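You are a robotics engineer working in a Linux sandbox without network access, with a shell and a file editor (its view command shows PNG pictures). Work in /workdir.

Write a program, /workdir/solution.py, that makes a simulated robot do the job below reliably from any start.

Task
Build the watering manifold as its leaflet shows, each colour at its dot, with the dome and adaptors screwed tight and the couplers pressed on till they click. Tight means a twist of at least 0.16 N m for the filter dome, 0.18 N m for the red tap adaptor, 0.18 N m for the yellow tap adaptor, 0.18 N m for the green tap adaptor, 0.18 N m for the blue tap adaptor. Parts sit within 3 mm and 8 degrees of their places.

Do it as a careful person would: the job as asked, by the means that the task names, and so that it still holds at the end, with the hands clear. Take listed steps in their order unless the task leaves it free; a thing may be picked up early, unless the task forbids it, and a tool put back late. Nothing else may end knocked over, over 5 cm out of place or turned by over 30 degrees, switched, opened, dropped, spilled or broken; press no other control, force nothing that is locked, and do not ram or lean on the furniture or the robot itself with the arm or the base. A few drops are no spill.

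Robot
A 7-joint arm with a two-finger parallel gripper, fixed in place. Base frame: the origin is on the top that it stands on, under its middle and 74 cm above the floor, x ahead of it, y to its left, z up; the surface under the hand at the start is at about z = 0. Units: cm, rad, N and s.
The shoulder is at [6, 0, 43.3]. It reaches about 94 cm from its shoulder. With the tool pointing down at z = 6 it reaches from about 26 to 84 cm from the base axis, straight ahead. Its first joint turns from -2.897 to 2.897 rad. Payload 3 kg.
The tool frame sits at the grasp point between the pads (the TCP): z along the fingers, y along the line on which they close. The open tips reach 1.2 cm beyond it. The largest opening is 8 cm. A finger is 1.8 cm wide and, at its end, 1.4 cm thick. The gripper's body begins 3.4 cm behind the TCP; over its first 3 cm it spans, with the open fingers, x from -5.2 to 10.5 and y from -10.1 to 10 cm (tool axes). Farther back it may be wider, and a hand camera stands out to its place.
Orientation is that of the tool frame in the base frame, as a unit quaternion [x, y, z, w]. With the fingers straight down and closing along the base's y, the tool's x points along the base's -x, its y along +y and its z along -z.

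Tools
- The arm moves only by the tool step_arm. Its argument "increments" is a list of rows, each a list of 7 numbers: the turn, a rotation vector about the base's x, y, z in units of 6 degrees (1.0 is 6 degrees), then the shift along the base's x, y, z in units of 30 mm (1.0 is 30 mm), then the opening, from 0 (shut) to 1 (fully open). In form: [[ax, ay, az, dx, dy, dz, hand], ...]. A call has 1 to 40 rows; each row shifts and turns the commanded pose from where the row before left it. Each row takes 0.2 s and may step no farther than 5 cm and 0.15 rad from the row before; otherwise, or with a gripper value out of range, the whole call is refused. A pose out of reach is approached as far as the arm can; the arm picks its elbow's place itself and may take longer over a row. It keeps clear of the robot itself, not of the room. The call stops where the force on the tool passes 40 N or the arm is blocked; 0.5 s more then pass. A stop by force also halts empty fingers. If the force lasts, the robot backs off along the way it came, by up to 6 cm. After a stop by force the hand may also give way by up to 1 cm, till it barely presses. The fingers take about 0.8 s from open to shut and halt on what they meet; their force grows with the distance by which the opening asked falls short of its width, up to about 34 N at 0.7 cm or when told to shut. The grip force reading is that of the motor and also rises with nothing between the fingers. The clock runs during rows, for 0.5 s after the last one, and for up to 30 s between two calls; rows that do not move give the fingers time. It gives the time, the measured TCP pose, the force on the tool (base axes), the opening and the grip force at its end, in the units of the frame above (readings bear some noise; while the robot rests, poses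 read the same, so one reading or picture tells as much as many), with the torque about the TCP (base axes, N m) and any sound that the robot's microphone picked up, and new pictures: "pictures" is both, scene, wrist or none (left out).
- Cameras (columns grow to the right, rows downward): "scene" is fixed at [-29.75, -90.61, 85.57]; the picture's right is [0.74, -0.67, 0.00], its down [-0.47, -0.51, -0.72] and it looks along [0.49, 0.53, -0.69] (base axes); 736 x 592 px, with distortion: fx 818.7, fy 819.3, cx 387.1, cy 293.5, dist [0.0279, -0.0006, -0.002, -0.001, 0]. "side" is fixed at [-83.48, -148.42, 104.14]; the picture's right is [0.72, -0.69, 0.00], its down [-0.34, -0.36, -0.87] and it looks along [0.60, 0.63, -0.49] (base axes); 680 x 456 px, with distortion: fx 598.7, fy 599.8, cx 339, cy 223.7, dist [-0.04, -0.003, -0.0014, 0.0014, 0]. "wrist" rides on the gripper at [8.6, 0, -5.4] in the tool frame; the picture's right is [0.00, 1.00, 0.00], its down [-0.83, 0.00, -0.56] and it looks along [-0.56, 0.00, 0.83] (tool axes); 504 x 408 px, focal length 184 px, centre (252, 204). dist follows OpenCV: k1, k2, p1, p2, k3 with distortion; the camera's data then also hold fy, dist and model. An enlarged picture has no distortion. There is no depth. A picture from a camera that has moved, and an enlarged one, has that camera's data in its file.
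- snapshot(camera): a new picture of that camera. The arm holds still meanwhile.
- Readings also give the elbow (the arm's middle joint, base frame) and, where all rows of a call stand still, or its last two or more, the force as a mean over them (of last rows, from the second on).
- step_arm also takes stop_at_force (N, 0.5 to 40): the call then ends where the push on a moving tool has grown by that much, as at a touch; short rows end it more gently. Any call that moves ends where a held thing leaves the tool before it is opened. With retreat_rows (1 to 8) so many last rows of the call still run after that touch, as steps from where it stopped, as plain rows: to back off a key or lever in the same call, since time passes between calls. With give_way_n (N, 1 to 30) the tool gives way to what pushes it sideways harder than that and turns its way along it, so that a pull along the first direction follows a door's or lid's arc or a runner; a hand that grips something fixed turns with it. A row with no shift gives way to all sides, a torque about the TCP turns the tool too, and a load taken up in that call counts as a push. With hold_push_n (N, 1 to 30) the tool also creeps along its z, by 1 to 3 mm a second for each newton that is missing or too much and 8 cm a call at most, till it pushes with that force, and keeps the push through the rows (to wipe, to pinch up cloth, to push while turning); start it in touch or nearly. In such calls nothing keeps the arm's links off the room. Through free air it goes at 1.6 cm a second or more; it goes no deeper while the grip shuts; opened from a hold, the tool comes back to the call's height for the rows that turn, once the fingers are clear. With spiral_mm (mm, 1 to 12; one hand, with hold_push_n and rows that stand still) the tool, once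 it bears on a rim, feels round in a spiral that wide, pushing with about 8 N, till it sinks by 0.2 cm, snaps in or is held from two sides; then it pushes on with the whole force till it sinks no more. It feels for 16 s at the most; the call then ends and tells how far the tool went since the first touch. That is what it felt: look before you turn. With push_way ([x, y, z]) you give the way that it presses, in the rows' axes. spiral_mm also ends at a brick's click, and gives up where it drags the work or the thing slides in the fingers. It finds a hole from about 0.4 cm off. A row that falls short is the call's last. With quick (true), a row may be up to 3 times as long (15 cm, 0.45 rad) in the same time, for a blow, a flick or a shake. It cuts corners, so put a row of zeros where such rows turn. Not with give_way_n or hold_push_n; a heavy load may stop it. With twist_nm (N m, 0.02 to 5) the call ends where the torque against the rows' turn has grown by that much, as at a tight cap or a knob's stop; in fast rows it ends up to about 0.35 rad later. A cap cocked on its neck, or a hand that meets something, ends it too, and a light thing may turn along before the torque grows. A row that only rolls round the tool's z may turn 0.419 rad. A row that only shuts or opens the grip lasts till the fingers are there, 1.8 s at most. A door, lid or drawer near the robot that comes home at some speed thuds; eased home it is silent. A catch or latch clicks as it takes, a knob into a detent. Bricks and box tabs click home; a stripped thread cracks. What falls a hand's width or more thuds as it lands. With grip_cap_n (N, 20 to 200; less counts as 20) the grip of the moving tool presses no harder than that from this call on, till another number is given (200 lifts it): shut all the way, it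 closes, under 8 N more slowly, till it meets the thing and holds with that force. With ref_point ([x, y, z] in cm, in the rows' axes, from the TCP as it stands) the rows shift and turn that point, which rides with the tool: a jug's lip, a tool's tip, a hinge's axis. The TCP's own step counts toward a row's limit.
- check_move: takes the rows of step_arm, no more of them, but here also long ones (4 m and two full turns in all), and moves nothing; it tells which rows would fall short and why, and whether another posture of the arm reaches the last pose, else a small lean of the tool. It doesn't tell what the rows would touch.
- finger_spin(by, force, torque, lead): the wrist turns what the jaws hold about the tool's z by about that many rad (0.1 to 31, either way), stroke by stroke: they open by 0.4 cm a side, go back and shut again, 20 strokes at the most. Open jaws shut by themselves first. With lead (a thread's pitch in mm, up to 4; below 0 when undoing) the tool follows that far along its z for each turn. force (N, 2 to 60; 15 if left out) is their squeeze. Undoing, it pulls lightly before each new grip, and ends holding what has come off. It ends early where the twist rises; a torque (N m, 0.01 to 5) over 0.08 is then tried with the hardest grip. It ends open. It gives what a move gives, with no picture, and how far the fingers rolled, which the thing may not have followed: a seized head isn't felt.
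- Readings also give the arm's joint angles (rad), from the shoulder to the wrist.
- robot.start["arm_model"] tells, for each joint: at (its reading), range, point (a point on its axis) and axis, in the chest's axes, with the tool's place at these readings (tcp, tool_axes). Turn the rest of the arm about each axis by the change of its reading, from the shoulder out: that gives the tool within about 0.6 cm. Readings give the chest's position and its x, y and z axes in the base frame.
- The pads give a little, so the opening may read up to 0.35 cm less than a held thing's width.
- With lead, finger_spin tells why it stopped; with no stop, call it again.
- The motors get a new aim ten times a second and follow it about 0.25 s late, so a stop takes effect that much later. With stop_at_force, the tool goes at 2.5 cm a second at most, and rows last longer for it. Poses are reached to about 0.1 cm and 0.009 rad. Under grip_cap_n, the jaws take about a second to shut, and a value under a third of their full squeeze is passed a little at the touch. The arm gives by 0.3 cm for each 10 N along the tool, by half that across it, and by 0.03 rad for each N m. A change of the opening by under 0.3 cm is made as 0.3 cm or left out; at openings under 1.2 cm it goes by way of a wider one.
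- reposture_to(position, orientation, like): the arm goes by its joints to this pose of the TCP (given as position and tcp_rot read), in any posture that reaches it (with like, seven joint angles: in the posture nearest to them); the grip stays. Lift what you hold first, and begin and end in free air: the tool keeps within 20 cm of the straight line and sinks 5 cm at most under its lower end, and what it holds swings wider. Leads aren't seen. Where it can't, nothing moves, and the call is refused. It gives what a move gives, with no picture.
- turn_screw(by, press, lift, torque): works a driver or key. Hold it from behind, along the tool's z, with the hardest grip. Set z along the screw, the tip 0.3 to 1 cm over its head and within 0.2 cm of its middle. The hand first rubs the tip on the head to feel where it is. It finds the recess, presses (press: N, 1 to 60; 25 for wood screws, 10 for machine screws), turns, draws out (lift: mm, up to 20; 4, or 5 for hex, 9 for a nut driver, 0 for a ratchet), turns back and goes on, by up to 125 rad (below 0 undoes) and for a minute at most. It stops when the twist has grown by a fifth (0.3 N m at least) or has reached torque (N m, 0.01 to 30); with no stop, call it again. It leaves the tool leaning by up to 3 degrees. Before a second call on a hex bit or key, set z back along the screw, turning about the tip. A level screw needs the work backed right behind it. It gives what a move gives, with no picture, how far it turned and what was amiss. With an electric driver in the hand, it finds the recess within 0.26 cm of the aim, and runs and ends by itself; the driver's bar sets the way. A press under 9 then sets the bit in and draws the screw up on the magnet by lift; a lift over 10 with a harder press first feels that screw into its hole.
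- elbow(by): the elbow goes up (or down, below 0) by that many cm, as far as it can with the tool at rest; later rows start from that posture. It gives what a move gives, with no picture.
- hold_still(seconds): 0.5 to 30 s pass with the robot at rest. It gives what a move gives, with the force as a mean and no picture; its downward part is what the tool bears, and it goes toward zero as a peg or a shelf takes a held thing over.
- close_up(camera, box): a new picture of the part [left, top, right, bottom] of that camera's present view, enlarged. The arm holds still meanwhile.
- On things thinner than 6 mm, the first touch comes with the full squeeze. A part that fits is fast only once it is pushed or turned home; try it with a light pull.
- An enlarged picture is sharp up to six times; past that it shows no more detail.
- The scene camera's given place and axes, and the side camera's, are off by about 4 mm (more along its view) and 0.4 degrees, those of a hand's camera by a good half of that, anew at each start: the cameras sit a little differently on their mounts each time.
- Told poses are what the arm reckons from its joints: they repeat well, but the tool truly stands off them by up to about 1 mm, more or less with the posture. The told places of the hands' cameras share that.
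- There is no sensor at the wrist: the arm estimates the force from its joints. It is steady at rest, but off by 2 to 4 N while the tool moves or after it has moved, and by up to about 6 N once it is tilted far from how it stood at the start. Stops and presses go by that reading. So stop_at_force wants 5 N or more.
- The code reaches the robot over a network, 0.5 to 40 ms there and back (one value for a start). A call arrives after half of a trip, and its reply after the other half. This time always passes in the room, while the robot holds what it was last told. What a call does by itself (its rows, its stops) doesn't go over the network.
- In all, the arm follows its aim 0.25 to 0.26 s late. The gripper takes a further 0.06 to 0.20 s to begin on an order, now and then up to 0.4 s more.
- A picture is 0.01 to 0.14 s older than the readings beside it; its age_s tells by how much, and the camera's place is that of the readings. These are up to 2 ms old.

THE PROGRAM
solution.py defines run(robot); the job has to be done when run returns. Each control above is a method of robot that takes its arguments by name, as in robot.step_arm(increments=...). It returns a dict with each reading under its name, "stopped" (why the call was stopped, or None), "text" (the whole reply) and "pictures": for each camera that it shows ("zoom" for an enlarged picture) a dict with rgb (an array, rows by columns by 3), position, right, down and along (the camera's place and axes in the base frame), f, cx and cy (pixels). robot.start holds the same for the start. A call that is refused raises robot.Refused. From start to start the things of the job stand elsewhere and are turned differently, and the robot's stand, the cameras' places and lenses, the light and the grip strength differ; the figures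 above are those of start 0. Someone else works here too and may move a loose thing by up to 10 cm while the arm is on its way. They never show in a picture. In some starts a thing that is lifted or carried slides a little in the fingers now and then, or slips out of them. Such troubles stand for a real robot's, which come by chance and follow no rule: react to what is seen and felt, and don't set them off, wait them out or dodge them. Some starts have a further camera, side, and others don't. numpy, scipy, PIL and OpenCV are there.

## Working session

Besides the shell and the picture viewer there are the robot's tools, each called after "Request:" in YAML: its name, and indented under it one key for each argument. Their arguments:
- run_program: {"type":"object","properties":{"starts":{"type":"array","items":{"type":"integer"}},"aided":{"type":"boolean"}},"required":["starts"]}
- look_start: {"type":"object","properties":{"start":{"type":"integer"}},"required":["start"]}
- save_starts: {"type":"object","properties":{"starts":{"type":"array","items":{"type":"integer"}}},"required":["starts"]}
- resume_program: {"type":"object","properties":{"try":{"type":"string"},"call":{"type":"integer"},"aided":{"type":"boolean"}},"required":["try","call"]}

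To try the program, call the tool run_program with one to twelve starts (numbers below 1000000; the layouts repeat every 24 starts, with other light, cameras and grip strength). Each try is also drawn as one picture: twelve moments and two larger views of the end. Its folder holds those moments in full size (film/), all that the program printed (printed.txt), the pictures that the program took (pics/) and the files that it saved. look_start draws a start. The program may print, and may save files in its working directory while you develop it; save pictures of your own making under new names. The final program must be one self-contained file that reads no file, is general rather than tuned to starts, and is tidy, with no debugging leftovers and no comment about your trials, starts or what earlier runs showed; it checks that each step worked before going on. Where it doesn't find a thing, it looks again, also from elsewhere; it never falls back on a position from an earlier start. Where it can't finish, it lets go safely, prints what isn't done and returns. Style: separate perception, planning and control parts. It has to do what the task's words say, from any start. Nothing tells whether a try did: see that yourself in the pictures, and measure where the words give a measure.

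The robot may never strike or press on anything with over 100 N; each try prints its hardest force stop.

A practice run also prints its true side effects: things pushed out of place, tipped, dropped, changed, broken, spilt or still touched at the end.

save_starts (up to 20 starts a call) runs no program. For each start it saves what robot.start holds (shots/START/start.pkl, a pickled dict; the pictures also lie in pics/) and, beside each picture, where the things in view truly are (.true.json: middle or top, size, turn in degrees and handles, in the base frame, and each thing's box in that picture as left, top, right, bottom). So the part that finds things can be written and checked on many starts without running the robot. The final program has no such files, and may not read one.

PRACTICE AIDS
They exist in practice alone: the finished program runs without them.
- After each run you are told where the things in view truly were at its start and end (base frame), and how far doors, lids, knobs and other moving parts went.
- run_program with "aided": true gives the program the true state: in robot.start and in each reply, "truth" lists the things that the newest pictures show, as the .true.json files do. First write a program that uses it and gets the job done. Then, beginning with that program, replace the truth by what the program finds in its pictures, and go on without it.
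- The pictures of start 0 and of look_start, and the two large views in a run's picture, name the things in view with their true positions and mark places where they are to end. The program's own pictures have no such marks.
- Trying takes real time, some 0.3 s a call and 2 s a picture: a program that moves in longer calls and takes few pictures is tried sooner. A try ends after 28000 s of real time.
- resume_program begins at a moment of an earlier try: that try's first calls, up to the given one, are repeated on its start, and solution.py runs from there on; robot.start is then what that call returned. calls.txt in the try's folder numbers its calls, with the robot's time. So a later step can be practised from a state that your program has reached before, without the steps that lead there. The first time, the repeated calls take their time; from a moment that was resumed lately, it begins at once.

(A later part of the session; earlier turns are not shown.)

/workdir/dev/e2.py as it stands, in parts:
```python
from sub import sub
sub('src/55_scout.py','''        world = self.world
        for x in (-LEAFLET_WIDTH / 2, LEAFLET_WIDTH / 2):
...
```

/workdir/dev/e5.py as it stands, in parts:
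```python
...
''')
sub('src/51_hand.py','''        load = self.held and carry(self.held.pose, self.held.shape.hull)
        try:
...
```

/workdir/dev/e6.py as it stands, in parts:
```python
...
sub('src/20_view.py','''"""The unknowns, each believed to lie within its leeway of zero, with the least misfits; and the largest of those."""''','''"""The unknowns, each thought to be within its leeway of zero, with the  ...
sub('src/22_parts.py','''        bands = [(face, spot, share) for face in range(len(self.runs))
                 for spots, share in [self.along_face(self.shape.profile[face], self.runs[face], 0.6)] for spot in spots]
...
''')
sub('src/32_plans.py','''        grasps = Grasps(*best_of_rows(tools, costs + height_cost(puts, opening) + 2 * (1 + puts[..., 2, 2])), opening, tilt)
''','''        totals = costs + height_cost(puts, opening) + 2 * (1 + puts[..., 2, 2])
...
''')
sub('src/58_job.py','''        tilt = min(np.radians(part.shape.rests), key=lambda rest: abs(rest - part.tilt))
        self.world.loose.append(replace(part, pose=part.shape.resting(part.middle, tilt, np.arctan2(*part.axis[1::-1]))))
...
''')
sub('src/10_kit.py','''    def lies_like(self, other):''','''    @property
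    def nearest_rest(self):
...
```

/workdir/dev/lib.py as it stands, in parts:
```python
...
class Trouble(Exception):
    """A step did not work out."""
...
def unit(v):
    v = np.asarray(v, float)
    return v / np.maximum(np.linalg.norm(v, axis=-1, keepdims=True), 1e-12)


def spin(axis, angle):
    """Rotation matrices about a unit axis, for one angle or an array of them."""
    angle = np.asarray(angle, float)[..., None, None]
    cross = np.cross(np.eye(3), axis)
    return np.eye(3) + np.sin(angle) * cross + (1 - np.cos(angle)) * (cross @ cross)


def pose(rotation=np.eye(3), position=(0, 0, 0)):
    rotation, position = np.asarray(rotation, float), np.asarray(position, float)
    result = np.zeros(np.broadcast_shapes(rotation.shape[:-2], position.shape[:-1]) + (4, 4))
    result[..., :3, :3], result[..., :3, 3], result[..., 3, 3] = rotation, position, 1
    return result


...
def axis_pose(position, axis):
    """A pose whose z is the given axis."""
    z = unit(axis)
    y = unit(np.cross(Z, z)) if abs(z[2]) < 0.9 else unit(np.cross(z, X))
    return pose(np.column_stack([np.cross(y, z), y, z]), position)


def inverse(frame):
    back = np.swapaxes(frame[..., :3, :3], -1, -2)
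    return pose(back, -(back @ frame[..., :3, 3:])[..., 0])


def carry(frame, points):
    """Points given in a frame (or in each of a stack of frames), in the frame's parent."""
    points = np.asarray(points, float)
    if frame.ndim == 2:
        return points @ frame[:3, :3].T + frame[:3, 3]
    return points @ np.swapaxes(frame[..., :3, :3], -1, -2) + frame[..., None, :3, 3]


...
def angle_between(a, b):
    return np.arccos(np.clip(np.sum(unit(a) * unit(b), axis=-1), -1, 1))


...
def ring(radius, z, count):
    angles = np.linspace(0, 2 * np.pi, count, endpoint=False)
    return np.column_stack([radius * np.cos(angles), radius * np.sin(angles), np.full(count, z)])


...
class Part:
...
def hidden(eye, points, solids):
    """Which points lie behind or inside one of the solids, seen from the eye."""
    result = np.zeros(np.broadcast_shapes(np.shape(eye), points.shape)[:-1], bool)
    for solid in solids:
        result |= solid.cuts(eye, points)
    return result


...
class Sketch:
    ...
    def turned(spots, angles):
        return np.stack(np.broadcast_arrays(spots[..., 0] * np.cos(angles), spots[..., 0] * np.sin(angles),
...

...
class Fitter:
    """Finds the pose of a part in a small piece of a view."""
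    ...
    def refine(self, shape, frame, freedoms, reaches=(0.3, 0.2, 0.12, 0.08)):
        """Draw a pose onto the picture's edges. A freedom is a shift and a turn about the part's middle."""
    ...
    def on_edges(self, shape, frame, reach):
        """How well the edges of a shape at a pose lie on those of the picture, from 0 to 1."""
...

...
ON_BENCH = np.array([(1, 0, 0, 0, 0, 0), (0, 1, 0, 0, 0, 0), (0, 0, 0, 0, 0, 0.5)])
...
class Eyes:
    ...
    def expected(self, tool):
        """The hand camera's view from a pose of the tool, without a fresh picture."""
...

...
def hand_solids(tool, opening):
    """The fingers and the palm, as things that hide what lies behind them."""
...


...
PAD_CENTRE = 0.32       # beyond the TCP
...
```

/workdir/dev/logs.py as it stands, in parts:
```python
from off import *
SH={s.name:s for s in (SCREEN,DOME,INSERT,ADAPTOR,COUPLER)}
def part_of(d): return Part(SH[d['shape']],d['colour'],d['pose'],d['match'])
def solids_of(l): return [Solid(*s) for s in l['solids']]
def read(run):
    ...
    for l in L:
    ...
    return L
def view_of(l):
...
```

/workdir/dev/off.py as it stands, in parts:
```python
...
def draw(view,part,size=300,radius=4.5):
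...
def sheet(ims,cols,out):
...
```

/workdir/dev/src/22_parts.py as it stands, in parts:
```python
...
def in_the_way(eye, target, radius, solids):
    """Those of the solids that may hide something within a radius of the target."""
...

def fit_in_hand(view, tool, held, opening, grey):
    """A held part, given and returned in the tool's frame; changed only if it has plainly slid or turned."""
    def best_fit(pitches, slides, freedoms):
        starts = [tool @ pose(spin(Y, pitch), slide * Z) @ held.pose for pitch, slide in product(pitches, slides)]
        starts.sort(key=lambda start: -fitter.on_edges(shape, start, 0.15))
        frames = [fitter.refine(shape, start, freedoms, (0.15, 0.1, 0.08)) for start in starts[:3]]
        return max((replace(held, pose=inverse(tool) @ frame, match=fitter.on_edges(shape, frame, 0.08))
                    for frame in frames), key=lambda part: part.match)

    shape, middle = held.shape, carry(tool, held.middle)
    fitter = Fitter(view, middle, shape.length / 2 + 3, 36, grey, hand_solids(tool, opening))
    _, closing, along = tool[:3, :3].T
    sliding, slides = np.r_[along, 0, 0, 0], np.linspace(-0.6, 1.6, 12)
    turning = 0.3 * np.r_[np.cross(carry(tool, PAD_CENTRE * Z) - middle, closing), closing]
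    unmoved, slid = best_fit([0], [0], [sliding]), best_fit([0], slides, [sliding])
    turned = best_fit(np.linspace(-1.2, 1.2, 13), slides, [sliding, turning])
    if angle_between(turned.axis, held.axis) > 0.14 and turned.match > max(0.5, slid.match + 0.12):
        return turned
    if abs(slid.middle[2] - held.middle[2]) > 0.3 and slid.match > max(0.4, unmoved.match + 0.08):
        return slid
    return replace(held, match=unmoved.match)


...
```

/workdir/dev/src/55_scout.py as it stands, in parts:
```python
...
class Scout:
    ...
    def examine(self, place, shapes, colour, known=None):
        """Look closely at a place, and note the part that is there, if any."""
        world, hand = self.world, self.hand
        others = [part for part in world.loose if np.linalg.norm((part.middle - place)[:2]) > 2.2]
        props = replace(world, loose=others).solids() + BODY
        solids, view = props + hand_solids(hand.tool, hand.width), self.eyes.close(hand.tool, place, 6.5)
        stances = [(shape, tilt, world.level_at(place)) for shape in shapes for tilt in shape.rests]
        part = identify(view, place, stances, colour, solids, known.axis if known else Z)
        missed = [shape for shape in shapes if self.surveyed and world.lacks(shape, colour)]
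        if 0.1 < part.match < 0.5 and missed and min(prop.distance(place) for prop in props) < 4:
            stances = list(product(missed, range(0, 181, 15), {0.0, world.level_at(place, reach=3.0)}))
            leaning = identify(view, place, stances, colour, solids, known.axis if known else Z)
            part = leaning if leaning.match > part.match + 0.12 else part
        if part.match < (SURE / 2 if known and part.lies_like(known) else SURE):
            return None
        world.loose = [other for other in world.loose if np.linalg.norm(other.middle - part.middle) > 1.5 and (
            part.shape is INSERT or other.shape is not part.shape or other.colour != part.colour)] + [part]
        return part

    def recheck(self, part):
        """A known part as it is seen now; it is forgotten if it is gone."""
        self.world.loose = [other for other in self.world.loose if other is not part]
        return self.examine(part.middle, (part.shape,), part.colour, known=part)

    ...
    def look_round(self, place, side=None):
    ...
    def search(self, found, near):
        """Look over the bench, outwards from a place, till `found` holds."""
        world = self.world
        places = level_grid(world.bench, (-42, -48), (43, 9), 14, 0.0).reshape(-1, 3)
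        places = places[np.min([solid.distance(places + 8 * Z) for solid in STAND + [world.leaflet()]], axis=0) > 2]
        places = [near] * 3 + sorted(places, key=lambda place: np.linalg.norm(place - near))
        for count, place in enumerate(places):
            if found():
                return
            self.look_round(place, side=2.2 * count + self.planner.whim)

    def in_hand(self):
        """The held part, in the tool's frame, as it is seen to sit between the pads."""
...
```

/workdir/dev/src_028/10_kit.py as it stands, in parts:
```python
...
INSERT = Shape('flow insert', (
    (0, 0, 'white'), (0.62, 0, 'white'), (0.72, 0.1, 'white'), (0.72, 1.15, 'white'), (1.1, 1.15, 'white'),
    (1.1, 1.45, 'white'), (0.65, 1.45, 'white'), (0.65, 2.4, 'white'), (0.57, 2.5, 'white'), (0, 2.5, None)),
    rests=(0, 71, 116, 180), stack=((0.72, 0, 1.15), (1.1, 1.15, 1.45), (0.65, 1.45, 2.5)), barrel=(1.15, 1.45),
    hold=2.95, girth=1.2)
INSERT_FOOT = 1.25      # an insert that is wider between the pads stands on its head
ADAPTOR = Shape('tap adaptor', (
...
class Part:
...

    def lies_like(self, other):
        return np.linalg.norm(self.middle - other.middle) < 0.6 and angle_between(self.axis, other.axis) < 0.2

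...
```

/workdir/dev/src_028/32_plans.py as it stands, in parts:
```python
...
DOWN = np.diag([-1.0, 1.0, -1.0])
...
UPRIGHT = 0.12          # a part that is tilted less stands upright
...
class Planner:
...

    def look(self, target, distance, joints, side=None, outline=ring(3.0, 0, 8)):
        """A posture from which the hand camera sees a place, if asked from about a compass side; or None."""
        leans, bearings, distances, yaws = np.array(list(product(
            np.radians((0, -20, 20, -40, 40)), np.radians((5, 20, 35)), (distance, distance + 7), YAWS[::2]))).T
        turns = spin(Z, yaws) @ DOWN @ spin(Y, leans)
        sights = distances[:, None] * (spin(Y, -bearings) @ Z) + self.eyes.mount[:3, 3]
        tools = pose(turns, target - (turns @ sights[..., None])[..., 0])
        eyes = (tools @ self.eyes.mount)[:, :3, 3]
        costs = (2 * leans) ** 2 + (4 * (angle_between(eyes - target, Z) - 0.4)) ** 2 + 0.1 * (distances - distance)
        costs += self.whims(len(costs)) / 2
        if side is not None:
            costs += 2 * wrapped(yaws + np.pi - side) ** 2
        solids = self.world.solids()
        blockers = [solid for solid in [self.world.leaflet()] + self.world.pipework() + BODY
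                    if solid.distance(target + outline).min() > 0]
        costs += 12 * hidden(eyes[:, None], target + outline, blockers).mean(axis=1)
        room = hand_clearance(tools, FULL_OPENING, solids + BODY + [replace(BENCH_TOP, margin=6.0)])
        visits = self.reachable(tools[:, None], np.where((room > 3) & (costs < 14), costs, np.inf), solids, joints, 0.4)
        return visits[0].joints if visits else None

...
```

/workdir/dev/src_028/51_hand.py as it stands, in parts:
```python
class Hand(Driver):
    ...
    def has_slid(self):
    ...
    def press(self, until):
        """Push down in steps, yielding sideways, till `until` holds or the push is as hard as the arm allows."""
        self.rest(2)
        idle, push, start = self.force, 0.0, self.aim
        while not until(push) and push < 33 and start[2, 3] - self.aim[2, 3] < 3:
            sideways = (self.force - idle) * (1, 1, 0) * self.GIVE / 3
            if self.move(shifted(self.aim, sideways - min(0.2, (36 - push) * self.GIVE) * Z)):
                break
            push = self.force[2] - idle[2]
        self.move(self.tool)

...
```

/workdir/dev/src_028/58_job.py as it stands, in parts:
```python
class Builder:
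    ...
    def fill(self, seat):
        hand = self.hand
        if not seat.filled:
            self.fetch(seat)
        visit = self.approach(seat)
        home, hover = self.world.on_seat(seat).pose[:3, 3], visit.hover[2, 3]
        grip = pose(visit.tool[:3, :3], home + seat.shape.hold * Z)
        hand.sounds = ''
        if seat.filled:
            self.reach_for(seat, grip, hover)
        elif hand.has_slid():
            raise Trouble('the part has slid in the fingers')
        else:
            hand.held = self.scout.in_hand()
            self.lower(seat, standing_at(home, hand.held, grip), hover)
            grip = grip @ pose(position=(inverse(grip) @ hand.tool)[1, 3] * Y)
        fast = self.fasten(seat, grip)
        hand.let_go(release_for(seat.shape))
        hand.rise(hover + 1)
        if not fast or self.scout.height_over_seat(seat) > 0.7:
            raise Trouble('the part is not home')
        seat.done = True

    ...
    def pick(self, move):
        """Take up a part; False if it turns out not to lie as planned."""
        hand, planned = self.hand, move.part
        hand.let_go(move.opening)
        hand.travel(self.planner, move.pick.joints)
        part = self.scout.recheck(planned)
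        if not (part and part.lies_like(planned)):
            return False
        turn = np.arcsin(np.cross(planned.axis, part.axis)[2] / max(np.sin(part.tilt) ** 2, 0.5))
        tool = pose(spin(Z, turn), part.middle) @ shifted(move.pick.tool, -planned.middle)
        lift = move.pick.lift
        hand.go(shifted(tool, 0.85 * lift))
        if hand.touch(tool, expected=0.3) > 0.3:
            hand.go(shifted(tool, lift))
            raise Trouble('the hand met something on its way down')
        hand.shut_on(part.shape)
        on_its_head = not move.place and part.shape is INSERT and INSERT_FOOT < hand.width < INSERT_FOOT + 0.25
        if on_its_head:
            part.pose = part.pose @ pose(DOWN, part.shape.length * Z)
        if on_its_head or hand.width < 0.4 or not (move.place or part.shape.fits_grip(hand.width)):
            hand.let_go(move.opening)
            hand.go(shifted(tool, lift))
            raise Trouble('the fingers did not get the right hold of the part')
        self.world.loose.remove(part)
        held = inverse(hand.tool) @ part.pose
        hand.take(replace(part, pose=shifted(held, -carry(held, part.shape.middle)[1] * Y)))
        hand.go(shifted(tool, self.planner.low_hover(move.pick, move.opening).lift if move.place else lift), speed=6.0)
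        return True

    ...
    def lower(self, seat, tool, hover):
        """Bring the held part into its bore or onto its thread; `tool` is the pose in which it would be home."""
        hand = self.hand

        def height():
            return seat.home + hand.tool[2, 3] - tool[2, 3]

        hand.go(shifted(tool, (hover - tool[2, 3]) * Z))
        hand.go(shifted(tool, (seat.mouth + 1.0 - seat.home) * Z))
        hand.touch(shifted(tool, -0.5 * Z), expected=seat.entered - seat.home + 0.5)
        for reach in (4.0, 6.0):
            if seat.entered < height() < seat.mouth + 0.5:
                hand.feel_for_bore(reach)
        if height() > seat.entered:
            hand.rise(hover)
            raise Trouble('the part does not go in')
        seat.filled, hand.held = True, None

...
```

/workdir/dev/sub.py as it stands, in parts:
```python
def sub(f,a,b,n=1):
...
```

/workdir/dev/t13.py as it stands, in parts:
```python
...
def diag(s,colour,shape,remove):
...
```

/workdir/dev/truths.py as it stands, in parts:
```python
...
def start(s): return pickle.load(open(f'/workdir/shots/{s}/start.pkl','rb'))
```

View /workdir/dev/m1.png

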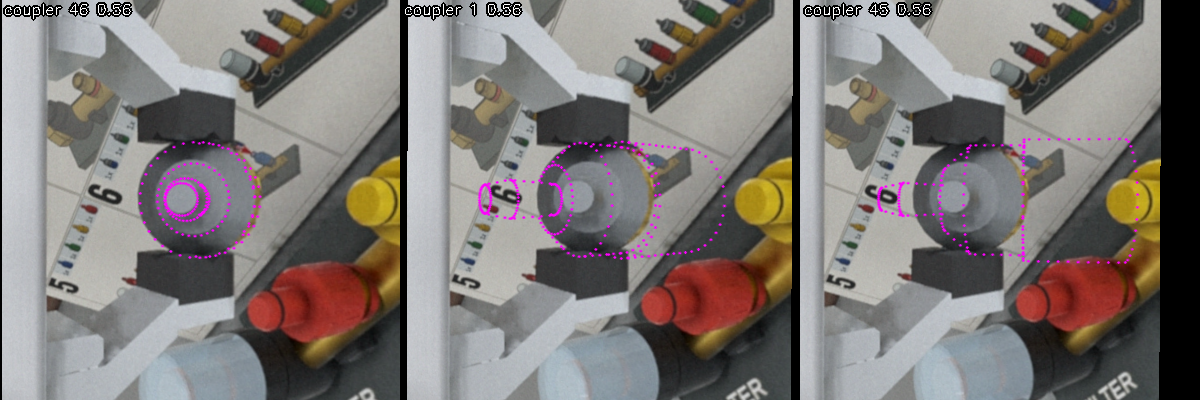

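```bash
cd /workdir/dev; export OMP_NUM_THREADS=1 OPENBLAS_NUM_THREADS=1; grep "in hand" /workdir/runs/0{1,2}*/trace.txt | grep -v "seen \[0. 0. 0.\].*tilt \(0\|1\|2\|180\|179\)$" | grep true | cut -c15-170 | tail -30
cat > t61.py <<'E'
from logs import *
from multiprocessing import Pool
def one(job):
    run,n,l=job
    view=view_of(l); tool=l['tool']; held=part_of(l['held']); shape=held.shape; middle=carry(tool,held.middle)
    fitter=Fitter(view,middle,shape.length/2+3,36,l['grey'],hand_solids(tool,l['opening']))
    def best_fit(pitches, slides, freedoms):
        starts = [tool @ pose(spin(Y, pitch), slide * Z) @ held.pose for pitch, slide in product(pitches, slides)]
        starts.sort(key=lambda start: -fitter.on_edges(shape, start, 0.15))
        frames = [fitter.refine(shape, start, freedoms, (0.15, 0.1, 0.08)) for start in starts[:3]]
        return max((replace(held, pose=inverse(tool) @ frame, match=fitter.on_edges(shape, frame, 0.08)) for frame in frames), key=lambda part: part.match)
    _, closing, along = tool[:3, :3].T
    sliding, slides = np.r_[along, 0, 0, 0], np.linspace(-0.6, 1.6, 12)
    turning = 0.3 * np.r_[np.cross(carry(tool, PAD_CENTRE * Z) - middle, closing), closing]
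    slid=best_fit([0], slides, [sliding]); turned = best_fit(np.linspace(-1.2, 1.2, 13), slides, [sliding, turning])
    return shape.name,run,n,np.degrees(angle_between(turned.axis, held.axis)),turned.match,slid.match
jobs=[]
for f in sorted(glob.glob('/workdir/runs/02[6-8]*/log.pkl')):
    jobs+=[(f.split('/')[3],n,l) for n,l in enumerate(read(f)) if l['tag']=='hand']
t0=time.time()
with Pool(2) as P: R=P.map(one,jobs,4)
print(len(R),time.time()-t0)
for r in sorted([r for r in R if r[3]>8],key=lambda r:r[5]-r[4])[:14]: print('%s %s #%d a%.0f turned %.2f slid %.2f'%r)
E
timeout 560 python -u t61.py
```

```text
023_start5/trace.txt: 758.0   #63 in hand thought [-0.03  0.   -0.19] seen [-0.03 -0.    0.12] pitch -3.0 m0.60 w3.04 true [ 0.16 -0.04 -0.04] tilt 0
023_start5/trace.txt: 855.2   #66 in hand thought [-0.02  0.   -0.19] seen [-0.01  0.   -0.02] pitch -1.0 m0.59 w3.12 true [0.01 0.02 0.  ] tilt 0
023_start5/trace.txt: 989.2   #70 in hand thought [ 0.03  0.   -0.22] seen [-0.02  0.    0.08] pitch -1.8 m0.59 w3.07 true [0.1  0.01 0.04] tilt 0
023_start5/trace.txt:1159.9   #76 in hand thought [-0.02  0.    0.72] seen [0.01 0.   0.02] pitch -0.8 m0.66 w2.57 true [ 0.07 -0.03 -0.01] tilt 0
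023_start5/trace.txt:1245.6   #81 in hand thought [0.01 0.   0.72] seen [-0.    0.   -0.04] pitch 0.0 m0.61 w2.57 true [-0.12 -0.02  0.01] tilt 0
023_start5/trace.txt:1336.3   #86 in hand thought [-0.01  0.    0.79] seen [ 0.01 -0.   -0.02] pitch -0.6 m0.60 w2.57 true [-0.03 -0.02  0.  ] tilt 0
023_start5/trace.txt:1402.4   #90 in hand thought [-0.04  0.    0.74] seen [ 0.01 -0.    0.06] pitch -0.8 m0.43 w2.57 true [ 0.17 -0.04 -0.02] tilt 0
023_start6/trace.txt: 129.0   #30 in hand thought [-0.01  0.    2.23] seen [-0.02  0.   -0.12] pitch 0.6 m0.47 w2.48 true [ 0.03 -0.02 -0.03] tilt 0
023_start6/trace.txt: 198.1   #34 in hand thought [-0.04  0.    1.81] seen [ 0.01 -0.   -0.02] pitch -0.4 m0.33 w4.79 true [ 0.15 -0.08 -0.01] tilt 0
023_start6/trace.txt: 324.1   #37 in hand thought [-0.02  0.    1.69] seen [ 0.11 -0.   -0.12] pitch -4.5 m0.31 w1.19 true [ 0.15 -0.12 -0.01] tilt 0
023_start6/trace.txt: 416.8   #44 in hand thought [-0.   -0.    1.68] seen [-0.13  0.   -0.06] pitch 5.4 m0.38 w1.19 true [-0.03 -0.04 -0.01] tilt 0
023_start6/trace.txt: 484.7   #50 in hand thought [-0.04 -0.    1.67] seen [-0.11  0.   -0.01] pitch 4.8 m0.30 w1.19 true [ 0.1  -0.04  0.05] tilt 0
023_start6/trace.txt: 547.0   #60 in hand thought [0.01 0.   1.67] seen [-0.79 -0.    0.2 ] pitch 29.0 m0.46 w1.16 true [ 0.29 -0.03  0.  ] tilt 0
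023_start6/trace.txt: 592.7   #65 in hand thought [ 0.06 -0.    1.68] seen [ 0.04 -0.    0.02] pitch -1.9 m0.30 w1.19 true [ 0.3  -0.06 -0.  ] tilt 0
023_start8/trace.txt: 117.4   #28 in hand thought [-0.01  0.    2.21] seen [-0.01 -0.   -0.07] pitch 0.4 m0.55 w2.50 true [0.   0.04 0.01] tilt 0
023_start8/trace.txt: 227.1   #33 in hand thought [-0.01  0.    1.81] seen [ 0.   -0.   -0.06] pitch -0.1 m0.49 w4.80 true [ 0.07 -0.03 -0.02] tilt 0
023_start8/trace.txt: 347.9   #37 in hand thought [-0.01  0.    1.67] seen [-0.01  0.   -0.09] pitch 0.5 m0.40 w1.20 true [-0.01 -0.04 -0.  ] tilt 1
023_start8/trace.txt: 397.0   #40 in hand thought [ 0.02 -0.    1.7 ] seen [-0.   -0.   -0.05] pitch -0.0 m0.43 w1.20 true [ 0.11 -0.02 -0.  ] tilt 0
023_start8/trace.txt: 503.4   #51 in hand thought [ 0.   -0.    1.72] seen [ 0.01 -0.   -0.04] pitch -0.5 m0.51 w1.15 true [ 0.15 -0.04 -0.06] tilt 0
023_start8/trace.txt: 577.8   #55 in hand thought [ 0.01 -0.    1.7 ] seen [ 0.   -0.   -0.05] pitch 0.2 m0.45 w1.15 true [ 0.09  0.03 -0.04] tilt 0
023_start8/trace.txt: 683.2   #60 in hand thought [ 0.02  0.   -0.21] seen [-0.    0.   -0.07] pitch -0.3 m0.60 w3.12 true [0.04 0.01 0.03] tilt 0
023_start8/trace.txt: 933.2   #69 in hand thought [ 0.01  0.   -0.2 ] seen [-0.   -0.   -0.08] pitch -0.6 m0.47 w3.05 true [-0.01  0.03  0.02] tilt 0
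023_start8/trace.txt:1111.2   #74 in hand thought [ 0.05  0.   -0.21] seen [-0.01  0.   -0.02] pitch -1.4 m0.63 w3.12 true [ 0.06 -0.04  0.03] tilt 0
023_start8/trace.txt:1251.9   #78 in hand thought [-0.02  0.   -0.2 ] seen [-0.01  0.   -0.05] pitch -0.9 m0.61 w3.05 true [ 0.1   0.09 -0.05] tilt 0
023_start8/trace.txt:1419.9   #83 in hand thought [0.03 0.   0.79] seen [-0.01 -0.   -0.1 ] pitch 0.8 m0.52 w2.58 true [-0.01  0.02  0.02] tilt 0
023_start8/trace.txt:1477.7   #87 in hand thought [-0.01  0.    0.75] seen [ 0.    0.   -0.05] pitch -0.5 m0.46 w2.58 true [-0.02  0.01 -0.04] tilt 1
023_start8/trace.txt:1575.8   #97 in hand thought [-0.01  0.    0.72] seen [-0.01  0.   -0.12] pitch 1.3 m0.55 w2.58 true [-0.04  0.02 -0.04] tilt 1
023_start8/trace.txt:1638.4   #104 in hand thought [-0.    0.    0.78] seen [ 0.01  0.   -0.02] pitch -0.9 m0.61 w2.58 true [0.15 0.   0.04] tilt 0
025_start37/trace.txt: 309.1   #44 in hand thought [0.04 0.   1.84] seen [-0.   -0.    0.38] pitch 0.1 m0.42 w4.79 true [ 0.11  0.02 -0.03] tilt 0
028_start99/trace.txt:2089.6   #128 in hand thought [-0.05  0.    0.72] seen [0. 0. 0.] pitch -0.0 m0.21 w2.55 true [-0.36  0.02  0.2 ] tilt 46
352 66.41885137557983
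hose coupler 028_start99 #128 a46 turned 0.48 slid 0.21
flow insert 027_start77 #100 a58 turned 0.39 slid 0.25
flow insert 028_start98 #79 a66 turned 0.40 slid 0.29
flow insert 028_start105 #89 a30 turned 0.41 slid 0.30
flow insert 028_start101 #62 a59 turned 0.44 slid 0.33
flow insert 026_start25 #48 a57 turned 0.43 slid 0.32
flow insert 028_start99 #63 a57 turned 0.48 slid 0.37
flow insert 028_start101 #56 a60 turned 0.43 slid 0.33
flow insert 028_start101 #100 a32 turned 0.42 slid 0.32
flow insert 026_start9 #69 a54 turned 0.40 slid 0.30
flow insert 026_start49 #50 a31 turned 0.42 slid 0.32
flow insert 027_start83 #106 a73 turned 0.38 slid 0.29
flow insert 028_start105 #152 a31 turned 0.34 slid 0.25
flow insert 028_start102 #112 a58 turned 0.37 slid 0.29grep: /workdir/runs/01*/trace.txt: No such file or directory
```

```bash
cd /workdir/dev; export OMP_NUM_THREADS=1 OPENBLAS_NUM_THREADS=1; timeout 400 python -u t55.py; grep -h -B1 SPIRAL /workdir/runs/02[5-8]*/trace.txt | cut -c1-130 | head -50; grep -n "NOT AS\|TROUBLE" /workdir/runs/028_start99/trace.txt | cut -c1-150| tail -22
```

```text
187 [[0.08 0.13 0.18 0.23 0.29]
 [0.1  0.12 0.17 0.2  0.24]]
('028_start108', 42, 180, array([-0.19, -0.22]))
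 547.8   STOP stopped in row 3: it sank and bears again, or is held from two sides; the commanded pose is now the measured o [59.7
 547.8   SPIRAL 4.0 [59.72  2.44  9.29] stopped in row 3: it sank and bears again, or is held from two sides; the commanded pose i
--
1161.5   STOP stopped in row 3: it sank and bears again, or is held from two sides; the commanded pose is now the measured o [54.8
1161.5   SPIRAL 4.0 [54.85 -1.89 13.09] stopped in row 3: it sank and bears again, or is held from two sides; the commanded pose i
--
 467.7   touch left 1.38 at [ 40.04 -10.54  10.17] lateral [-0.02  0.09]
 484.8   SPIRAL 4.0 [ 39.99 -10.44   9.24] None .321, 0.426, -0.017, 2.766, -0.164, -0.052, -0.965]; elbow: [25.4, -6.6, 68.7]; jo
--
 550.9   STOP stopped in row 3: it sank and bears again, or is held from two sides; the commanded pose is now the measured o [40.1
 550.9   SPIRAL 4.0 [40.1   9.07  9.22] stopped in row 3: it sank and bears again, or is held from two sides; the commanded pose i
--
1209.1   STOP stopped in row 3: it sank and bears again, or is held from two sides; the commanded pose is now the measured o [40.0
1209.1   SPIRAL 4.0 [40.02  8.98 12.98] stopped in row 3: it sank and bears again, or is held from two sides; the commanded pose i
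--
 766.2   STOP stopped in row 3: it sank and bears again, or is held from two sides; the commanded pose is now the measured o [41.7
 766.2   SPIRAL 4.0 [41.76 40.33  9.17] stopped in row 3: it sank and bears again, or is held from two sides; the commanded pose i
--
1274.9   STOP stopped in row 3: it sank and bears again, or is held from two sides; the commanded pose is now the measured o [22.1
1274.9   SPIRAL 4.0 [22.18 40.49  9.26] stopped in row 3: it sank and bears again, or is held from two sides; the commanded pose i
--
 408.8   STOP stopped in row 3: it sank and bears again, or is held from two sides; the commanded pose is now the measured o [46. 
 408.8   SPIRAL 4.0 [46.   -9.02  9.43] stopped in row 3: it sank and bears again, or is held from two sides; the commanded pose i
--
 455.6   STOP stopped in row 3: it sank and bears again, or is held from two sides; the commanded pose is now the measured o [ 38.
 455.6   SPIRAL 4.0 [ 38.33 -18.5    9.35] stopped in row 3: it sank and bears again, or is held from two sides; the commanded pos
--
 762.4   touch left 1.37 at [ 38.22 -18.4    9.57] lateral [-0.04  0.06]
 779.7   SPIRAL 4.0 [ 38.13 -18.31   9.22] None .049, -0.716]; elbow: [24.52, -9.81, 68.4]; joints allow a turn about the tool's z
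--
 928.1   STOP stopped in row 3: it sank and bears again, or is held from two sides; the commanded pose is now the measured o [ 33.
 928.1   SPIRAL 4.0 [ 33.67 -23.13   9.22] stopped in row 3: it sank and bears again, or is held from two sides; the commanded pos
--
1082.7   STOP stopped in row 3: it sank and bears again, or is held from two sides; the commanded pose is now the measured o [ 29.
1082.7   SPIRAL 4.0 [ 29.13 -27.77   9.41] stopped in row 3: it sank and bears again, or is held from two sides; the commanded pos
1088.3   STOP stopped in row 3: it sank and bears again, or is held from two sides; the commanded pose is now the measured o [ 29.
1088.3   SPIRAL 6.0 [ 29.14 -27.78   9.41] stopped in row 3: it sank and bears again, or is held from two sides; the commanded pos
--
1726.2   STOP stopped in row 3: it sank and bears again, or is held from two sides; the commanded pose is now the measured o [ 42.
1726.2   SPIRAL 4.0 [ 42.51 -13.64  13.  ] stopped in row 3: it sank and bears again, or is held from two sides; the commanded pos
--
 357.1   STOP stopped in row 3: it sank and bears again, or is held from two sides; the commanded pose is now the measured o [ 39.
 357.1   SPIRAL 4.0 [ 39.47 -28.75   9.65] stopped in row 3: it sank and bears again, or is held from two sides; the commanded pos
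--
 491.4   STOP stopped in row 3: it sank and bears again, or is held from two sides; the commanded pose is now the measured o [ 39.
 491.4   SPIRAL 4.0 [ 39.36 -48.2    9.56] stopped in row 3: it sank and bears again, or is held from two sides; the commanded pos
--
 574.7   STOP stopped in row 3: it sank and bears again, or is held from two sides; the commanded pose is now the measured o [ 39.
 574.7   SPIRAL 4.0 [ 39.39 -28.83   9.21] stopped in row 3: it sank and bears again, or is held from two sides; the commanded pos
--
43: 236.1 TROUBLE in travel : the part slipped out of the fingers (test) | tool [26.9  34.23 15.24] w 0.0
82: 407.2 TROUBLE in screw : the fingers do not find the part on its seat | tool [40.39 16.46 12.3 ] w 4.7
154: 764.3 TROUBLE in travel : the part slipped out of the fingers (test) | tool [29.18 30.19 23.6 ] w 0.0
171: 837.8 TROUBLE in travel : the part slipped out of the fingers (test) | tool [40.84 22.82 19.05] w 0.0
183: 875.2  NOT AS PLANNED w 5.18
222:1151.6 TROUBLE in travel : the part slipped out of the fingers (test) | tool [32.37 28.77 21.03] w 0.0
243:1238.5 TROUBLE in travel : the part slipped out of the fingers (test) | tool [34.62 27.95 20.41] w 0.0
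309:1799.9 TROUBLE in travel : the part slipped out of the fingers (test) | tool [ 40.12 -12.37  20.38] w 0.0
320:1832.4 TROUBLE in travel : the part slipped out of the fingers (test) | tool [ 37.4  -26.78   6.51] w 0.0
337:1896.9 TROUBLE in travel : there is no free way for the arm | tool [ 18.14 -33.21   5.43] w 2.83
340:1906.3 TROUBLE in travel : the part slipped out of the fingers (test) | tool [ 18.14 -33.2    5.4 ] w 0.0
361:2024.3 TROUBLE in travel : the part slipped out of the fingers (test) | tool [39.89  9.47 19.12] w 0.0
382:2125.0 TROUBLE in fill : the part is not home | tool [42.43  3.7  19.47] w 3.85
388:2145.6 TROUBLE in reach_for : the part is not on its seat | tool [40.32  2.4  12.88] w 0.0
519:3174.8  NOT AS PLANNED w 4.98
526:3222.4  NOT AS PLANNED w 4.98
541:3371.2  NOT AS PLANNED w 4.98
```

```bash
cd /workdir/dev; sed -n '388,400p;505,545p' /workdir/runs/028_start99/trace.txt | cut -c1-170; sed -n '70,90p;330,341p' /workdir/runs/028_start99/trace.txt | cut -c1-170; cat t46.py
```

```text
2145.6 TROUBLE in reach_for : the part is not on its seat | tool [40.32  2.4  12.88] w 0.0
2147.4  look round [40.32  2.4  12.88]
2149.9   #131 overview 1 spots
2149.9 SEAT green hose coupler
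2149.9  move green coupler [ 25.12 -31.7    1.5 ] t90 m0.63 open 5.0 skew 0 z [ 0.  0. -1.] cost 1.0 to [ 35.02 -33.42   1.82] 2.4
2161.1   #132 identify green coupler [ 25.08 -31.74   1.5 ] t90 m0.61 d17 err [ 0.08 -0.04  0.  ] tilt 90 dyaw 89
2170.2  picked w 2.87
2170.2   carry legs 3 vias 0 z [5.06 5.07]
2176.5   touch left 0.82 at [ 35.02 -33.39   1.84] lateral [0.   0.03]
2178.9  move green coupler [ 37.27 -34.     1.5 ] t90 m0.61 open 5.0 skew 0 z [-0.78  0.21 -0.59] cost 2.9 to [ 40.32 -34.11   2.21] 2.8
2186.5   #133 identify green coupler [ 37.45 -33.6    1.5 ] t90 m0.72 d17 err [0.05 0.   0.  ] tilt 90 dyaw 90
2195.7  picked w 2.86
2195.7   carry legs 6 vias 1 z [ 5.32 10.    5.46]
3017.5  look round [ 40.7  -35.15   0.  ]
3103.0   #193 overview 1 spots
3103.0   #194 identify yellow coupler [ 35.91 -18.58   4.8 ] t0 m-0.26 d31 err [ -8.29 -24.78   0.4 ] tilt 0 dyaw -0
3103.0   #195 LEANING yellow coupler [ 35.63 -18.51   2.75] t150 m-0.02 d31 err [ -8.57 -24.71  -1.65] tilt 0 dyaw -0
3103.0  look round [ 41.25 -21.16   0.  ]
3139.4   #196 overview 0 spots
3139.4  look round [ -1.27 -33.5    0.  ]
3145.1   #197 overview 0 spots
3145.1  look round [27.81 -6.62  0.  ]
3150.3   #198 overview 1 spots
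3150.3   #199 identify yellow coupler [44.32  6.19  4.5 ] t0 m0.69 d44 err [ 0.12 -0.01  0.1 ] tilt 0 dyaw -0
3150.3  move yellow coupler [44.32  6.19  4.5 ] t0 m0.69 open 5.0 skew 0 z [-0.31  0.   -0.95] cost 5.0 to [37.32 31.13  3.03] 2.2
3174.8   #200 identify yellow coupler [41.94  3.99  3.  ] t90 m0.07 d16 err [-2.26 -2.21 -1.4 ] tilt 0 dyaw -0
3174.8   #201 LEANING yellow coupler [42.18  4.27  1.5 ] t90 m0.06 d16 err [-2.02 -1.93 -2.9 ] tilt 0 dyaw -0
3174.8  NOT AS PLANNED w 4.98
3174.8  look round [44.32  6.19  4.5 ]
3208.0   #202 overview 1 spots
3208.0   #203 identify yellow coupler [44.28  6.18  4.5 ] t0 m0.70 d30 err [ 0.08 -0.02  0.1 ] tilt 0 dyaw -0
3208.0  move yellow coupler [44.28  6.18  4.5 ] t0 m0.70 open 5.0 skew 0 z [-0.31  0.   -0.95] cost 4.9 to [40.28 33.77  3.03] 2.6
3222.4   #204 identify yellow coupler [41.74  3.38  3.  ] t90 m-0.02 d16 err [-2.46 -2.82 -1.4 ] tilt 0 dyaw -0
3222.4   #205 LEANING yellow coupler [41.69  3.07  2.33] t135 m0.00 d16 err [-2.51 -3.13 -2.07] tilt 0 dyaw -0
3222.4  NOT AS PLANNED w 4.98
3222.4  look round [44.28  6.18  4.5 ]
3255.2   #206 overview 3 spots
3255.2   #207 identify yellow coupler [ 30.64 -14.3    3.34] t115 m-0.21 d43 err [-13.56 -20.5   -1.06] tilt 0 dyaw -0
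3255.2   #208 LEANING yellow coupler [ 31.29 -16.61   4.13] t135 m-0.09 d43 err [-12.91 -22.81  -0.27] tilt 0 dyaw 0
3255.2   #209 identify yellow coupler [ 36.25 -19.86   3.3 ] t90 m-0.20 d41 err [ -7.95 -26.06  -1.1 ] tilt 0 dyaw -0
3255.2   #210 LEANING yellow coupler [ 36.02 -13.74   3.18] t45 m-0.12 d41 err [ -8.18 -19.94  -1.22] tilt 0 dyaw -0
3255.2   #211 identify yellow coupler [ 38.46 -16.69   4.8 ] t0 m0.17 d40 err [ -5.74 -22.89   0.4 ] tilt 0 dyaw -0
3255.2   #212 LEANING yellow coupler [ 36.51 -12.77   4.3 ] t60 m-0.04 d40 err [ -7.69 -18.97  -0.1 ] tilt 0 dyaw 0
3255.2  look round [44.28  6.18  4.5 ]
3351.2   #213 overview 1 spots
3351.2   #214 identify yellow coupler [44.28  6.2   4.5 ] t0 m0.72 d30 err [0.08 0.   0.1 ] tilt 0 dyaw -0
3351.2  move yellow coupler [44.28  6.2   4.5 ] t0 m0.72 open 5.0 skew 0 z [-0.31  0.   -0.95] cost 4.8 to [30.24 33.44  3.03] 2.6
3371.2   #215 identify yellow coupler [41.53  6.81  3.04] t115 m0.08 d16 err [-2.67  0.61 -1.36] tilt 0 dyaw -0
3371.2   #216 LEANING yellow coupler [42.5   3.77  1.5 ] t90 m0.10 d16 err [-1.7  -2.43 -2.9 ] tilt 0 dyaw -0
3371.2  NOT AS PLANNED w 4.98
3371.2  look round [44.28  6.2   4.5 ]
3404.2   #217 overview 5 spots
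3404.2   #218 identify yellow coupler [ 31.47 -14.12   3.34] t115 m-0.20 d43 err [-12.73 -20.32  -1.06] tilt 0 dyaw -0
3404.2   #219 LEANING yellow coupler [ 31.04 -20.52   3.18] t45 m-0.11 d43 err [-13.16 -26.72  -1.22] tilt 0 dyaw -0
 337.5  move  dome [37.47 35.92  2.4 ] t90 m0.82 open 6.8 skew 0 z [ 0.29 -0.51 -0.81] cost 1.5 to [35.03 31.26  5.59] 2.1
 343.2   #49 identify  dome [37.88 36.09  2.4 ] t90 m0.73 d17 
 351.1  picked w 4.68
 351.1   carry legs 7 vias 2 z [ 5.94 10.   10.    8.84]
 364.6   touch left 0.81 at [35.08 31.28  5.6 ] lateral [0.05 0.02]
 366.8  move  dome [34.86 31.14  3.2 ] t0 m0.73 open 6.8 skew 0 z [ 0.  0. -1.] cost 0.2
 371.8   #50 identify  dome [34.87 31.13  3.2 ] t0 m0.59 d16 
 380.8  picked w 4.7
 380.8   carry legs 8 vias 1 z [11.52 21.   18.95]
 397.1   manifold [40.23  2.93 -0.02] -90.59 n 4 misfit 0.011
 397.1   #51 in hand thought [0.04 0.   1.8 ] seen [0. 0. 0.] pitch -0.0 m0.45 w4.70 
 403.5   touch left 1.05 at [40.32 16.46 11.82] lateral [-0.09  0.01]
 407.2 TROUBLE in screw : the fingers do not find the part on its seat | tool [40.39 16.46 12.3 ] w 4.7
 409.0  look round [40.39 16.46 12.3 ]
 414.7   #52 overview 3 spots
 414.7 SEAT filter dome
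 421.0   manifold [40.31  2.92 -0.07] -90.75 n 4 misfit 0.008
 422.1   #53 on seat [-0.07  0.    0.07] m0.64 true [-0.19 -0.02  0.67] tilt 0
 512.4   screwed True free [-0.02  0.03  0.    0.04 -0.07 -0.1  -0.11 -0.05  0.02 -0.07 -0.09  0.09] then [0.53 0.45 0.68 0.43 0.57 0.72 0.29 0.43 0.6 ] force [ 0.2 -1.6 
 514.9   #54 on seat [-0.13  0.04 -0.14] m0.50 true [-0.09  0.08  0.07] tilt 0
 514.9 DONE filter dome
1859.6   #117 identify red coupler [ 31.45 -31.14   1.5 ] t90 m0.71 d16 err [0.05 0.06 0.  ] tilt 90 dyaw -91
1869.1  picked w 2.84
1869.1   carry legs 5 vias 1 z [8.53 8.   5.25]
1878.2   touch left 0.76 at [ 18.9  -33.25   1.96] lateral [-0.   -0.02]
1880.4  move red coupler [ 17.27 -33.25   1.5 ] t90 m0.71 open 5.0 skew 0 z [ 0.59 -0.   -0.81] cost 4.0 to [ 35.3  -36.41   2.14] 4.2
1888.0   #118 identify red coupler [ 17.31 -33.25   1.5 ] t90 m0.70 d12 err [ 0.01 -0.05  0.  ] tilt 90 dyaw -90
1896.9  picked w 2.83
1896.9 TROUBLE in travel : there is no free way for the arm | tool [ 18.14 -33.21   5.43] w 2.83
1896.9   carry legs 1 vias 0 z [5.42 5.42]
1896.9   DROP hose coupler red [ 18.14 -33.21   5.43]
1906.3 TROUBLE in travel : the part slipped out of the fingers (test) | tool [ 18.14 -33.2    5.4 ] w 0.0
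1908.5  look round [ 18.14 -33.2    5.4 ]
from logs import *
import sys
from multiprocessing import Pool
D={d['run']:d for d in pickle.load(open('bench_data.pkl','rb'))}
def setup(run,stage):
    d=D[run]; k=int(run.split('start')[1])%24
    S=pickle.load(open(f'../shots/{k}/start.pkl','rb'))
    class R: start=S
    tool=pose(Rotation.from_quat(S['tcp_rot']).as_matrix(),S['position']); E=Eyes(R,tool); K=Kinematics(S['arm_model'])
    w=World(d['manifold'],d['true'],seats=seats_in_order(COLOURS))
    for s in w.seats[:stage]: s.filled=s.done=True
    return Planner(K,E,w),np.array(S['joint angles'])
def can(P,part,J):
    if part.tilt<UPRIGHT and P.descents(top_grasps(part),part,J,True): return 'T'
    for n,g in enumerate(chain(side_grasps(part),skew_grasps(part))):
        if P.descents(g,part,J,True): return 'S' if g.tilt is not None else 'k'
    return '.'
def job(a):
    run,shape,stage,y=a; shape=SH[shape]; P,J=setup(run,stage); w=P.world; rng=np.random.default_rng(int(y*10+1000)); out=''
    m=w.manifold if w.manifold[:3,1]@w.manifold[:3,3]>0 else w.manifold@flat_pose(0,0,np.pi)
    for x in np.linspace(-18,18,8):
        for tries in range(30):
            p=carry(m,(x+rng.uniform(-2,2),y,0)); t=np.radians(rng.choice([r for r in shape.rests if r not in(180,)]+[shape.rests[1]]*2))
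            part=Part(shape,None,shape.resting(p,t,rng.uniform(0,6.28),w.level_at(p)))
            sol=[replace(s,margin=0) for s in w.solids()]
            if min(s.distance(carry(part.pose,shape.hull)).min() for s in sol)>-0.05: break
        else: out+=' '; continue
        w.loose=[part]; out+=can(P,part,J); w.loose=[]
    return out
if __name__=='__main__':
    run=sys.argv[1]; YS=(-5,-3.6,3.6,5,6.8); Planner.ROOM=float(sys.argv[2])
    K=[('flow insert',4),('tap adaptor',8),('hose coupler',12)]
    with Pool(2) as Q: R=Q.map(job,[(run,s,st,y) for y in YS for s,st in K],1)
    for i,y in enumerate(YS): print('%5.1f'%y,' | '.join(R[3*i:3*i+3]))
    a=''.join(R); print('fail',a.count('.'),'of',len(a.replace(' ','')))
```

```bash
cd /workdir/dev; export OMP_NUM_THREADS=1 OPENBLAS_NUM_THREADS=1; python - <<'E'
from sub import *
sub('src/10_kit.py',"INSERT_FOOT = 1.25 ","INSERT_FOOT = 1.23 ")
sub('src/22_parts.py','''    if angle_between(turned.axis, held.axis) > 0.14 and turned.match > max(0.5, slid.match + 0.12):
        return turned
''','''    angle = angle_between(turned.axis, held.axis)
    if angle > 0.14 and turned.match > (max(0.5, slid.match + 0.12) if angle < 0.45 else slid.match + 0.2):
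        return turned
''')
sub('src/22_parts.py','''def fit_in_hand(''','''def right_way_up(view, part, solids):
    """A standing insert, seen from near by; turned over if its flange is plainly at the other end's height."""
    fitter = Fitter(view, part.middle, 2.2, 60, occluders=in_the_way(view.eye, part.middle, 3, solids))
    frames = part.pose, part.turned_over().pose
    fits = [fitter.refine(part.shape, frame, np.diag([1, 1, 0.3, 0, 0, 0])[:3], (0.15, 0.1, 0.07, 0.05))
            for frame in frames]
    kept, over = (fitter.on_edges(part.shape, frame, 0.05) for frame in fits)
    return part.turned_over() if over > kept + 0.04 else part


def fit_in_hand(''')
sub('src/10_kit.py','''    def lies_like(self, other):''','''    def turned_over(self):
        return replace(self, pose=self.pose @ pose(spin(Y, np.pi), self.shape.length * Z))

    def lies_like(self, other):''')
sub('src/58_job.py','''            part.pose = part.pose @ pose(DOWN, part.shape.length * Z)
''','''            part.pose = part.turned_over().pose
''')
sub('src/55_scout.py','''            return None
        world.loose = [other''','''            return None
        if part.shape is INSERT and np.sin(part.tilt) < UPRIGHT and np.linalg.norm(view.eye - part.middle) < 20:
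            part = right_way_up(view, part, solids)
        world.loose = [other''')
sub('src/55_scout.py','''        """A known part as it is seen now; it is forgotten if it is gone."""
        self.world.loose = [other for other in self.world.loose if other is not part]
''','''        """A known part as it is seen now, unless it is hidden from here; it is forgotten if it is gone."""
        eye, solids = self.eyes.expected(self.hand.tool).eye, self.world.solids(without=part)
        if hidden(eye, carry(part.pose, part.shape.hull), solids).mean() > 0.6:
            return part
        self.world.loose = [other for other in self.world.loose if other is not part]
''')
sub('src/55_scout.py','''        places = [near] * 3 + sorted(places, key=lambda place: np.linalg.norm(place - near))
        for count, place in enumerate(places):
            if found():
                return
            self.look_round(place, side=2.2 * count + self.planner.whim)
''','''        places = np.vstack([places, carry(world.manifold, list(product((-12, 0, 12), (-5, 5), [0])))])
        looks = [(near, 2.1 * count + self.planner.whim) for count in range(3)]
        looks += [(place, None) for place in sorted(places, key=lambda place: np.linalg.norm(place - near))]
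        for place, side in looks:
            if found():
                return
            self.look_round(place, side)
''')
sub('src/32_plans.py',"outline=ring(3.0, 0, 8)):","outline=ring(2.0, 0, 8)):")
sub('src/58_job.py','''        elif hand.has_slid():
            raise Trouble('the part has slid in the fingers')
        else:
            hand.held = self.scout.in_hand()
            self.lower(''','''        else:
            hand.held = self.scout.in_hand()
            if hand.has_slid() or angle_between(hand.held.axis, -Z) > 0.3:
                raise Trouble('the part has shifted in the fingers')
            self.lower(''')
sub('src/58_job.py','''        if height() > seat.entered:
''','''        if height() > seat.entered or np.linalg.norm((hand.tool - tool)[:2, 3]) > 0.8:
''')
sub('src/51_hand.py','''        while not until(push) and push < 33 and start[2, 3] - self.aim[2, 3] < 3:
''','''        while not until(push) and push < 33 and (np.abs(self.aim - start)[:3, 3] < (0.6, 0.6, 3)).all():
''')
E
./lib.sh; cat > t62.py <<'E'
from logs import *
L=read('028_start108'); l=L[42]; p=part_of(l['part']); r=right_way_up(view_of(l),p,solids_of(l)); print(np.degrees(p.tilt),np.degrees(r.tilt),p.middle,r.middle)
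L=read('028_start99'); l=L[128]; r=fit_in_hand(view_of(l),l['tool'],part_of(l['held']),l['opening'],l['grey']); print(np.degrees(angle_between(r.axis,-Z)))
for n in (200,204,215,203,199):
    l=L[n]; p=part_of(L[203]['part']); print(n,hidden(view_of(l).eye,carry(p.pose,p.shape.hull),solids_of(l)[:-5]).mean(),hidden(view_of(l).eye,carry(p.pose,p.shape.hull),solids_of(l)).mean())
E
python t62.py
```

```text
0.0 180.0 [ 31.77 -33.69   2.75] [ 31.77 -33.69   2.75]
46.17933787060844
200 0.06666666666666667 0.06666666666666667
204 0.06666666666666667 0.06666666666666667
215 0.06666666666666667 0.06666666666666667
203 0.0 0.0
199 0.09166666666666666 0.09166666666666666
```

```bash
cd /workdir/dev; export OMP_NUM_THREADS=1 OPENBLAS_NUM_THREADS=1; cat > t63.py <<'E'
from logs import *
L=read('028_start99'); p=part_of(L[203]['part']); ims=[]
for n in (200,204,203):
    l=L[n]; v=view_of(l); ims.append(draw(v,p,400,8)); print(l['stances'],l['target'],v.eye)
sheet(ims,3,'m1.png')
E
python t63.py
```

```text
[('hose coupler', 0, 1.5), ('hose coupler', 90, 1.5), ('hose coupler', 115, 1.5)] [44.32  6.19  4.5 ] [38.26  6.22 19.22]
[('hose coupler', 0, 1.5), ('hose coupler', 90, 1.5), ('hose coupler', 115, 1.5)] [44.28  6.18  4.5 ] [38.21  5.73 19.24]
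[('hose coupler', 0, 1.5), ('hose coupler', 90, 1.5), ('hose coupler', 115, 1.5)] [44.21  5.3   1.6 ] [44.45 -1.8  30.79]
```

View /workdir/dev/m1.png

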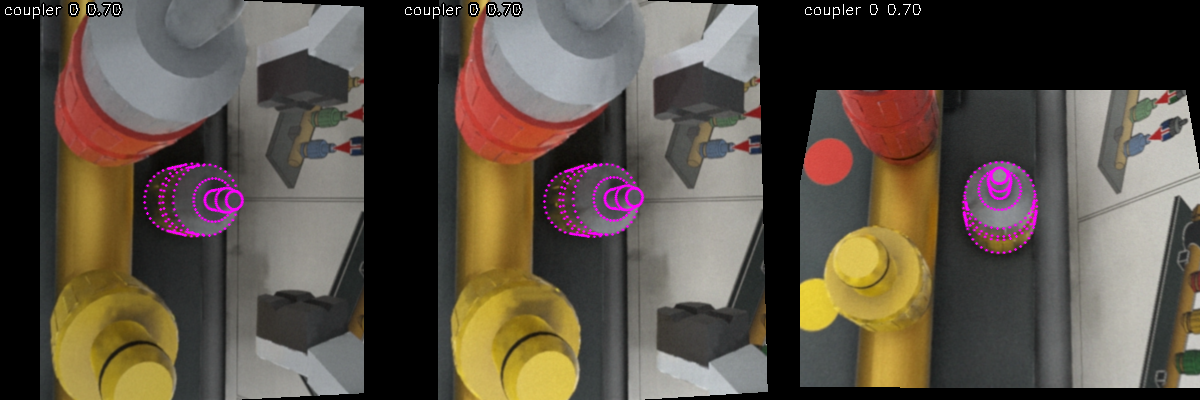

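```bash
cd /workdir/dev; export OMP_NUM_THREADS=1 OPENBLAS_NUM_THREADS=1; cat > t64.py <<'E'
from ev import *
from multiprocessing import Pool
def one(job):
    run,n,l=job; sh=SH[l['shapes'][0]]; v=view_of(l); ax=unit(l['likely'])
    known=Part(sh,l['colour'],axis_pose(l['target']-sh.length/2*ax,ax))
    f=Fitter(v,known.middle,sh.length/2+2.5,28,occluders=in_the_way(v.eye,known.middle,4,solids_of(l)))
    out=[]
    for off in ((0,0,0),(0,0,0)):
        fr=f.refine(sh,known.pose,ON_BENCH,(0.2,0.12,0.08)); out.append(f.on_edges(sh,fr,0.08))
    p=replace(known,pose=fr)
    T=[t for t in l['truth'] if sh.name in t['name'] and (l['colour'] or '') in t['name']]
    t=min(T,key=lambda t:np.linalg.norm(t['centre']-p.middle),default=None)
    there=bool(t and np.linalg.norm(t['centre']-p.middle)<0.5 and abs(t['tilt']-np.degrees(p.tilt))<15)
    return run,n,sh.name,there,t is not None,out[0],l['part']['match']
jobs=[]
for f in sorted(glob.glob('/workdir/runs/02[6-8]*/log.pkl')):
    for n,l in enumerate(read(f)):
        if l['tag']=='identify' and len(l['shapes'])==1 and len(l['stances'])<12 and abs(l['target'][2]-1.6)>1e-6:
            moved=np.linalg.norm(part_of(l['part']).middle-l['target'])>0.6
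            if l['part']['match']<0.4 or moved or n%6==0: jobs.append((f.split('/')[3],n,l))
print(len(jobs))
with Pool(2) as P: R=P.map(one,jobs,4)
for s in SH:
    for th in (True,False):
        m=[r[5] for r in R if r[2]==s and r[3]==th and r[4]]
        if m: print(s,th,len(m),np.percentile(m,[0,10,50,90,100]))
for r in R:
    if r[6]<0.38 and (r[3] or r[5]>0.3): print(r)
E
timeout 560 python -u t64.py
```

```text
Traceback (most recent call last):
  File "/workdir/dev/t64.py", line 18, in <module>
    if l['tag']=='identify' and len(l['shapes'])==1 and len(l['stances'])<12 and abs(l['target'][2]-1.6)>1e-6:
                                                            ~^^^^^^^^^^^
KeyError: 'stances'
```

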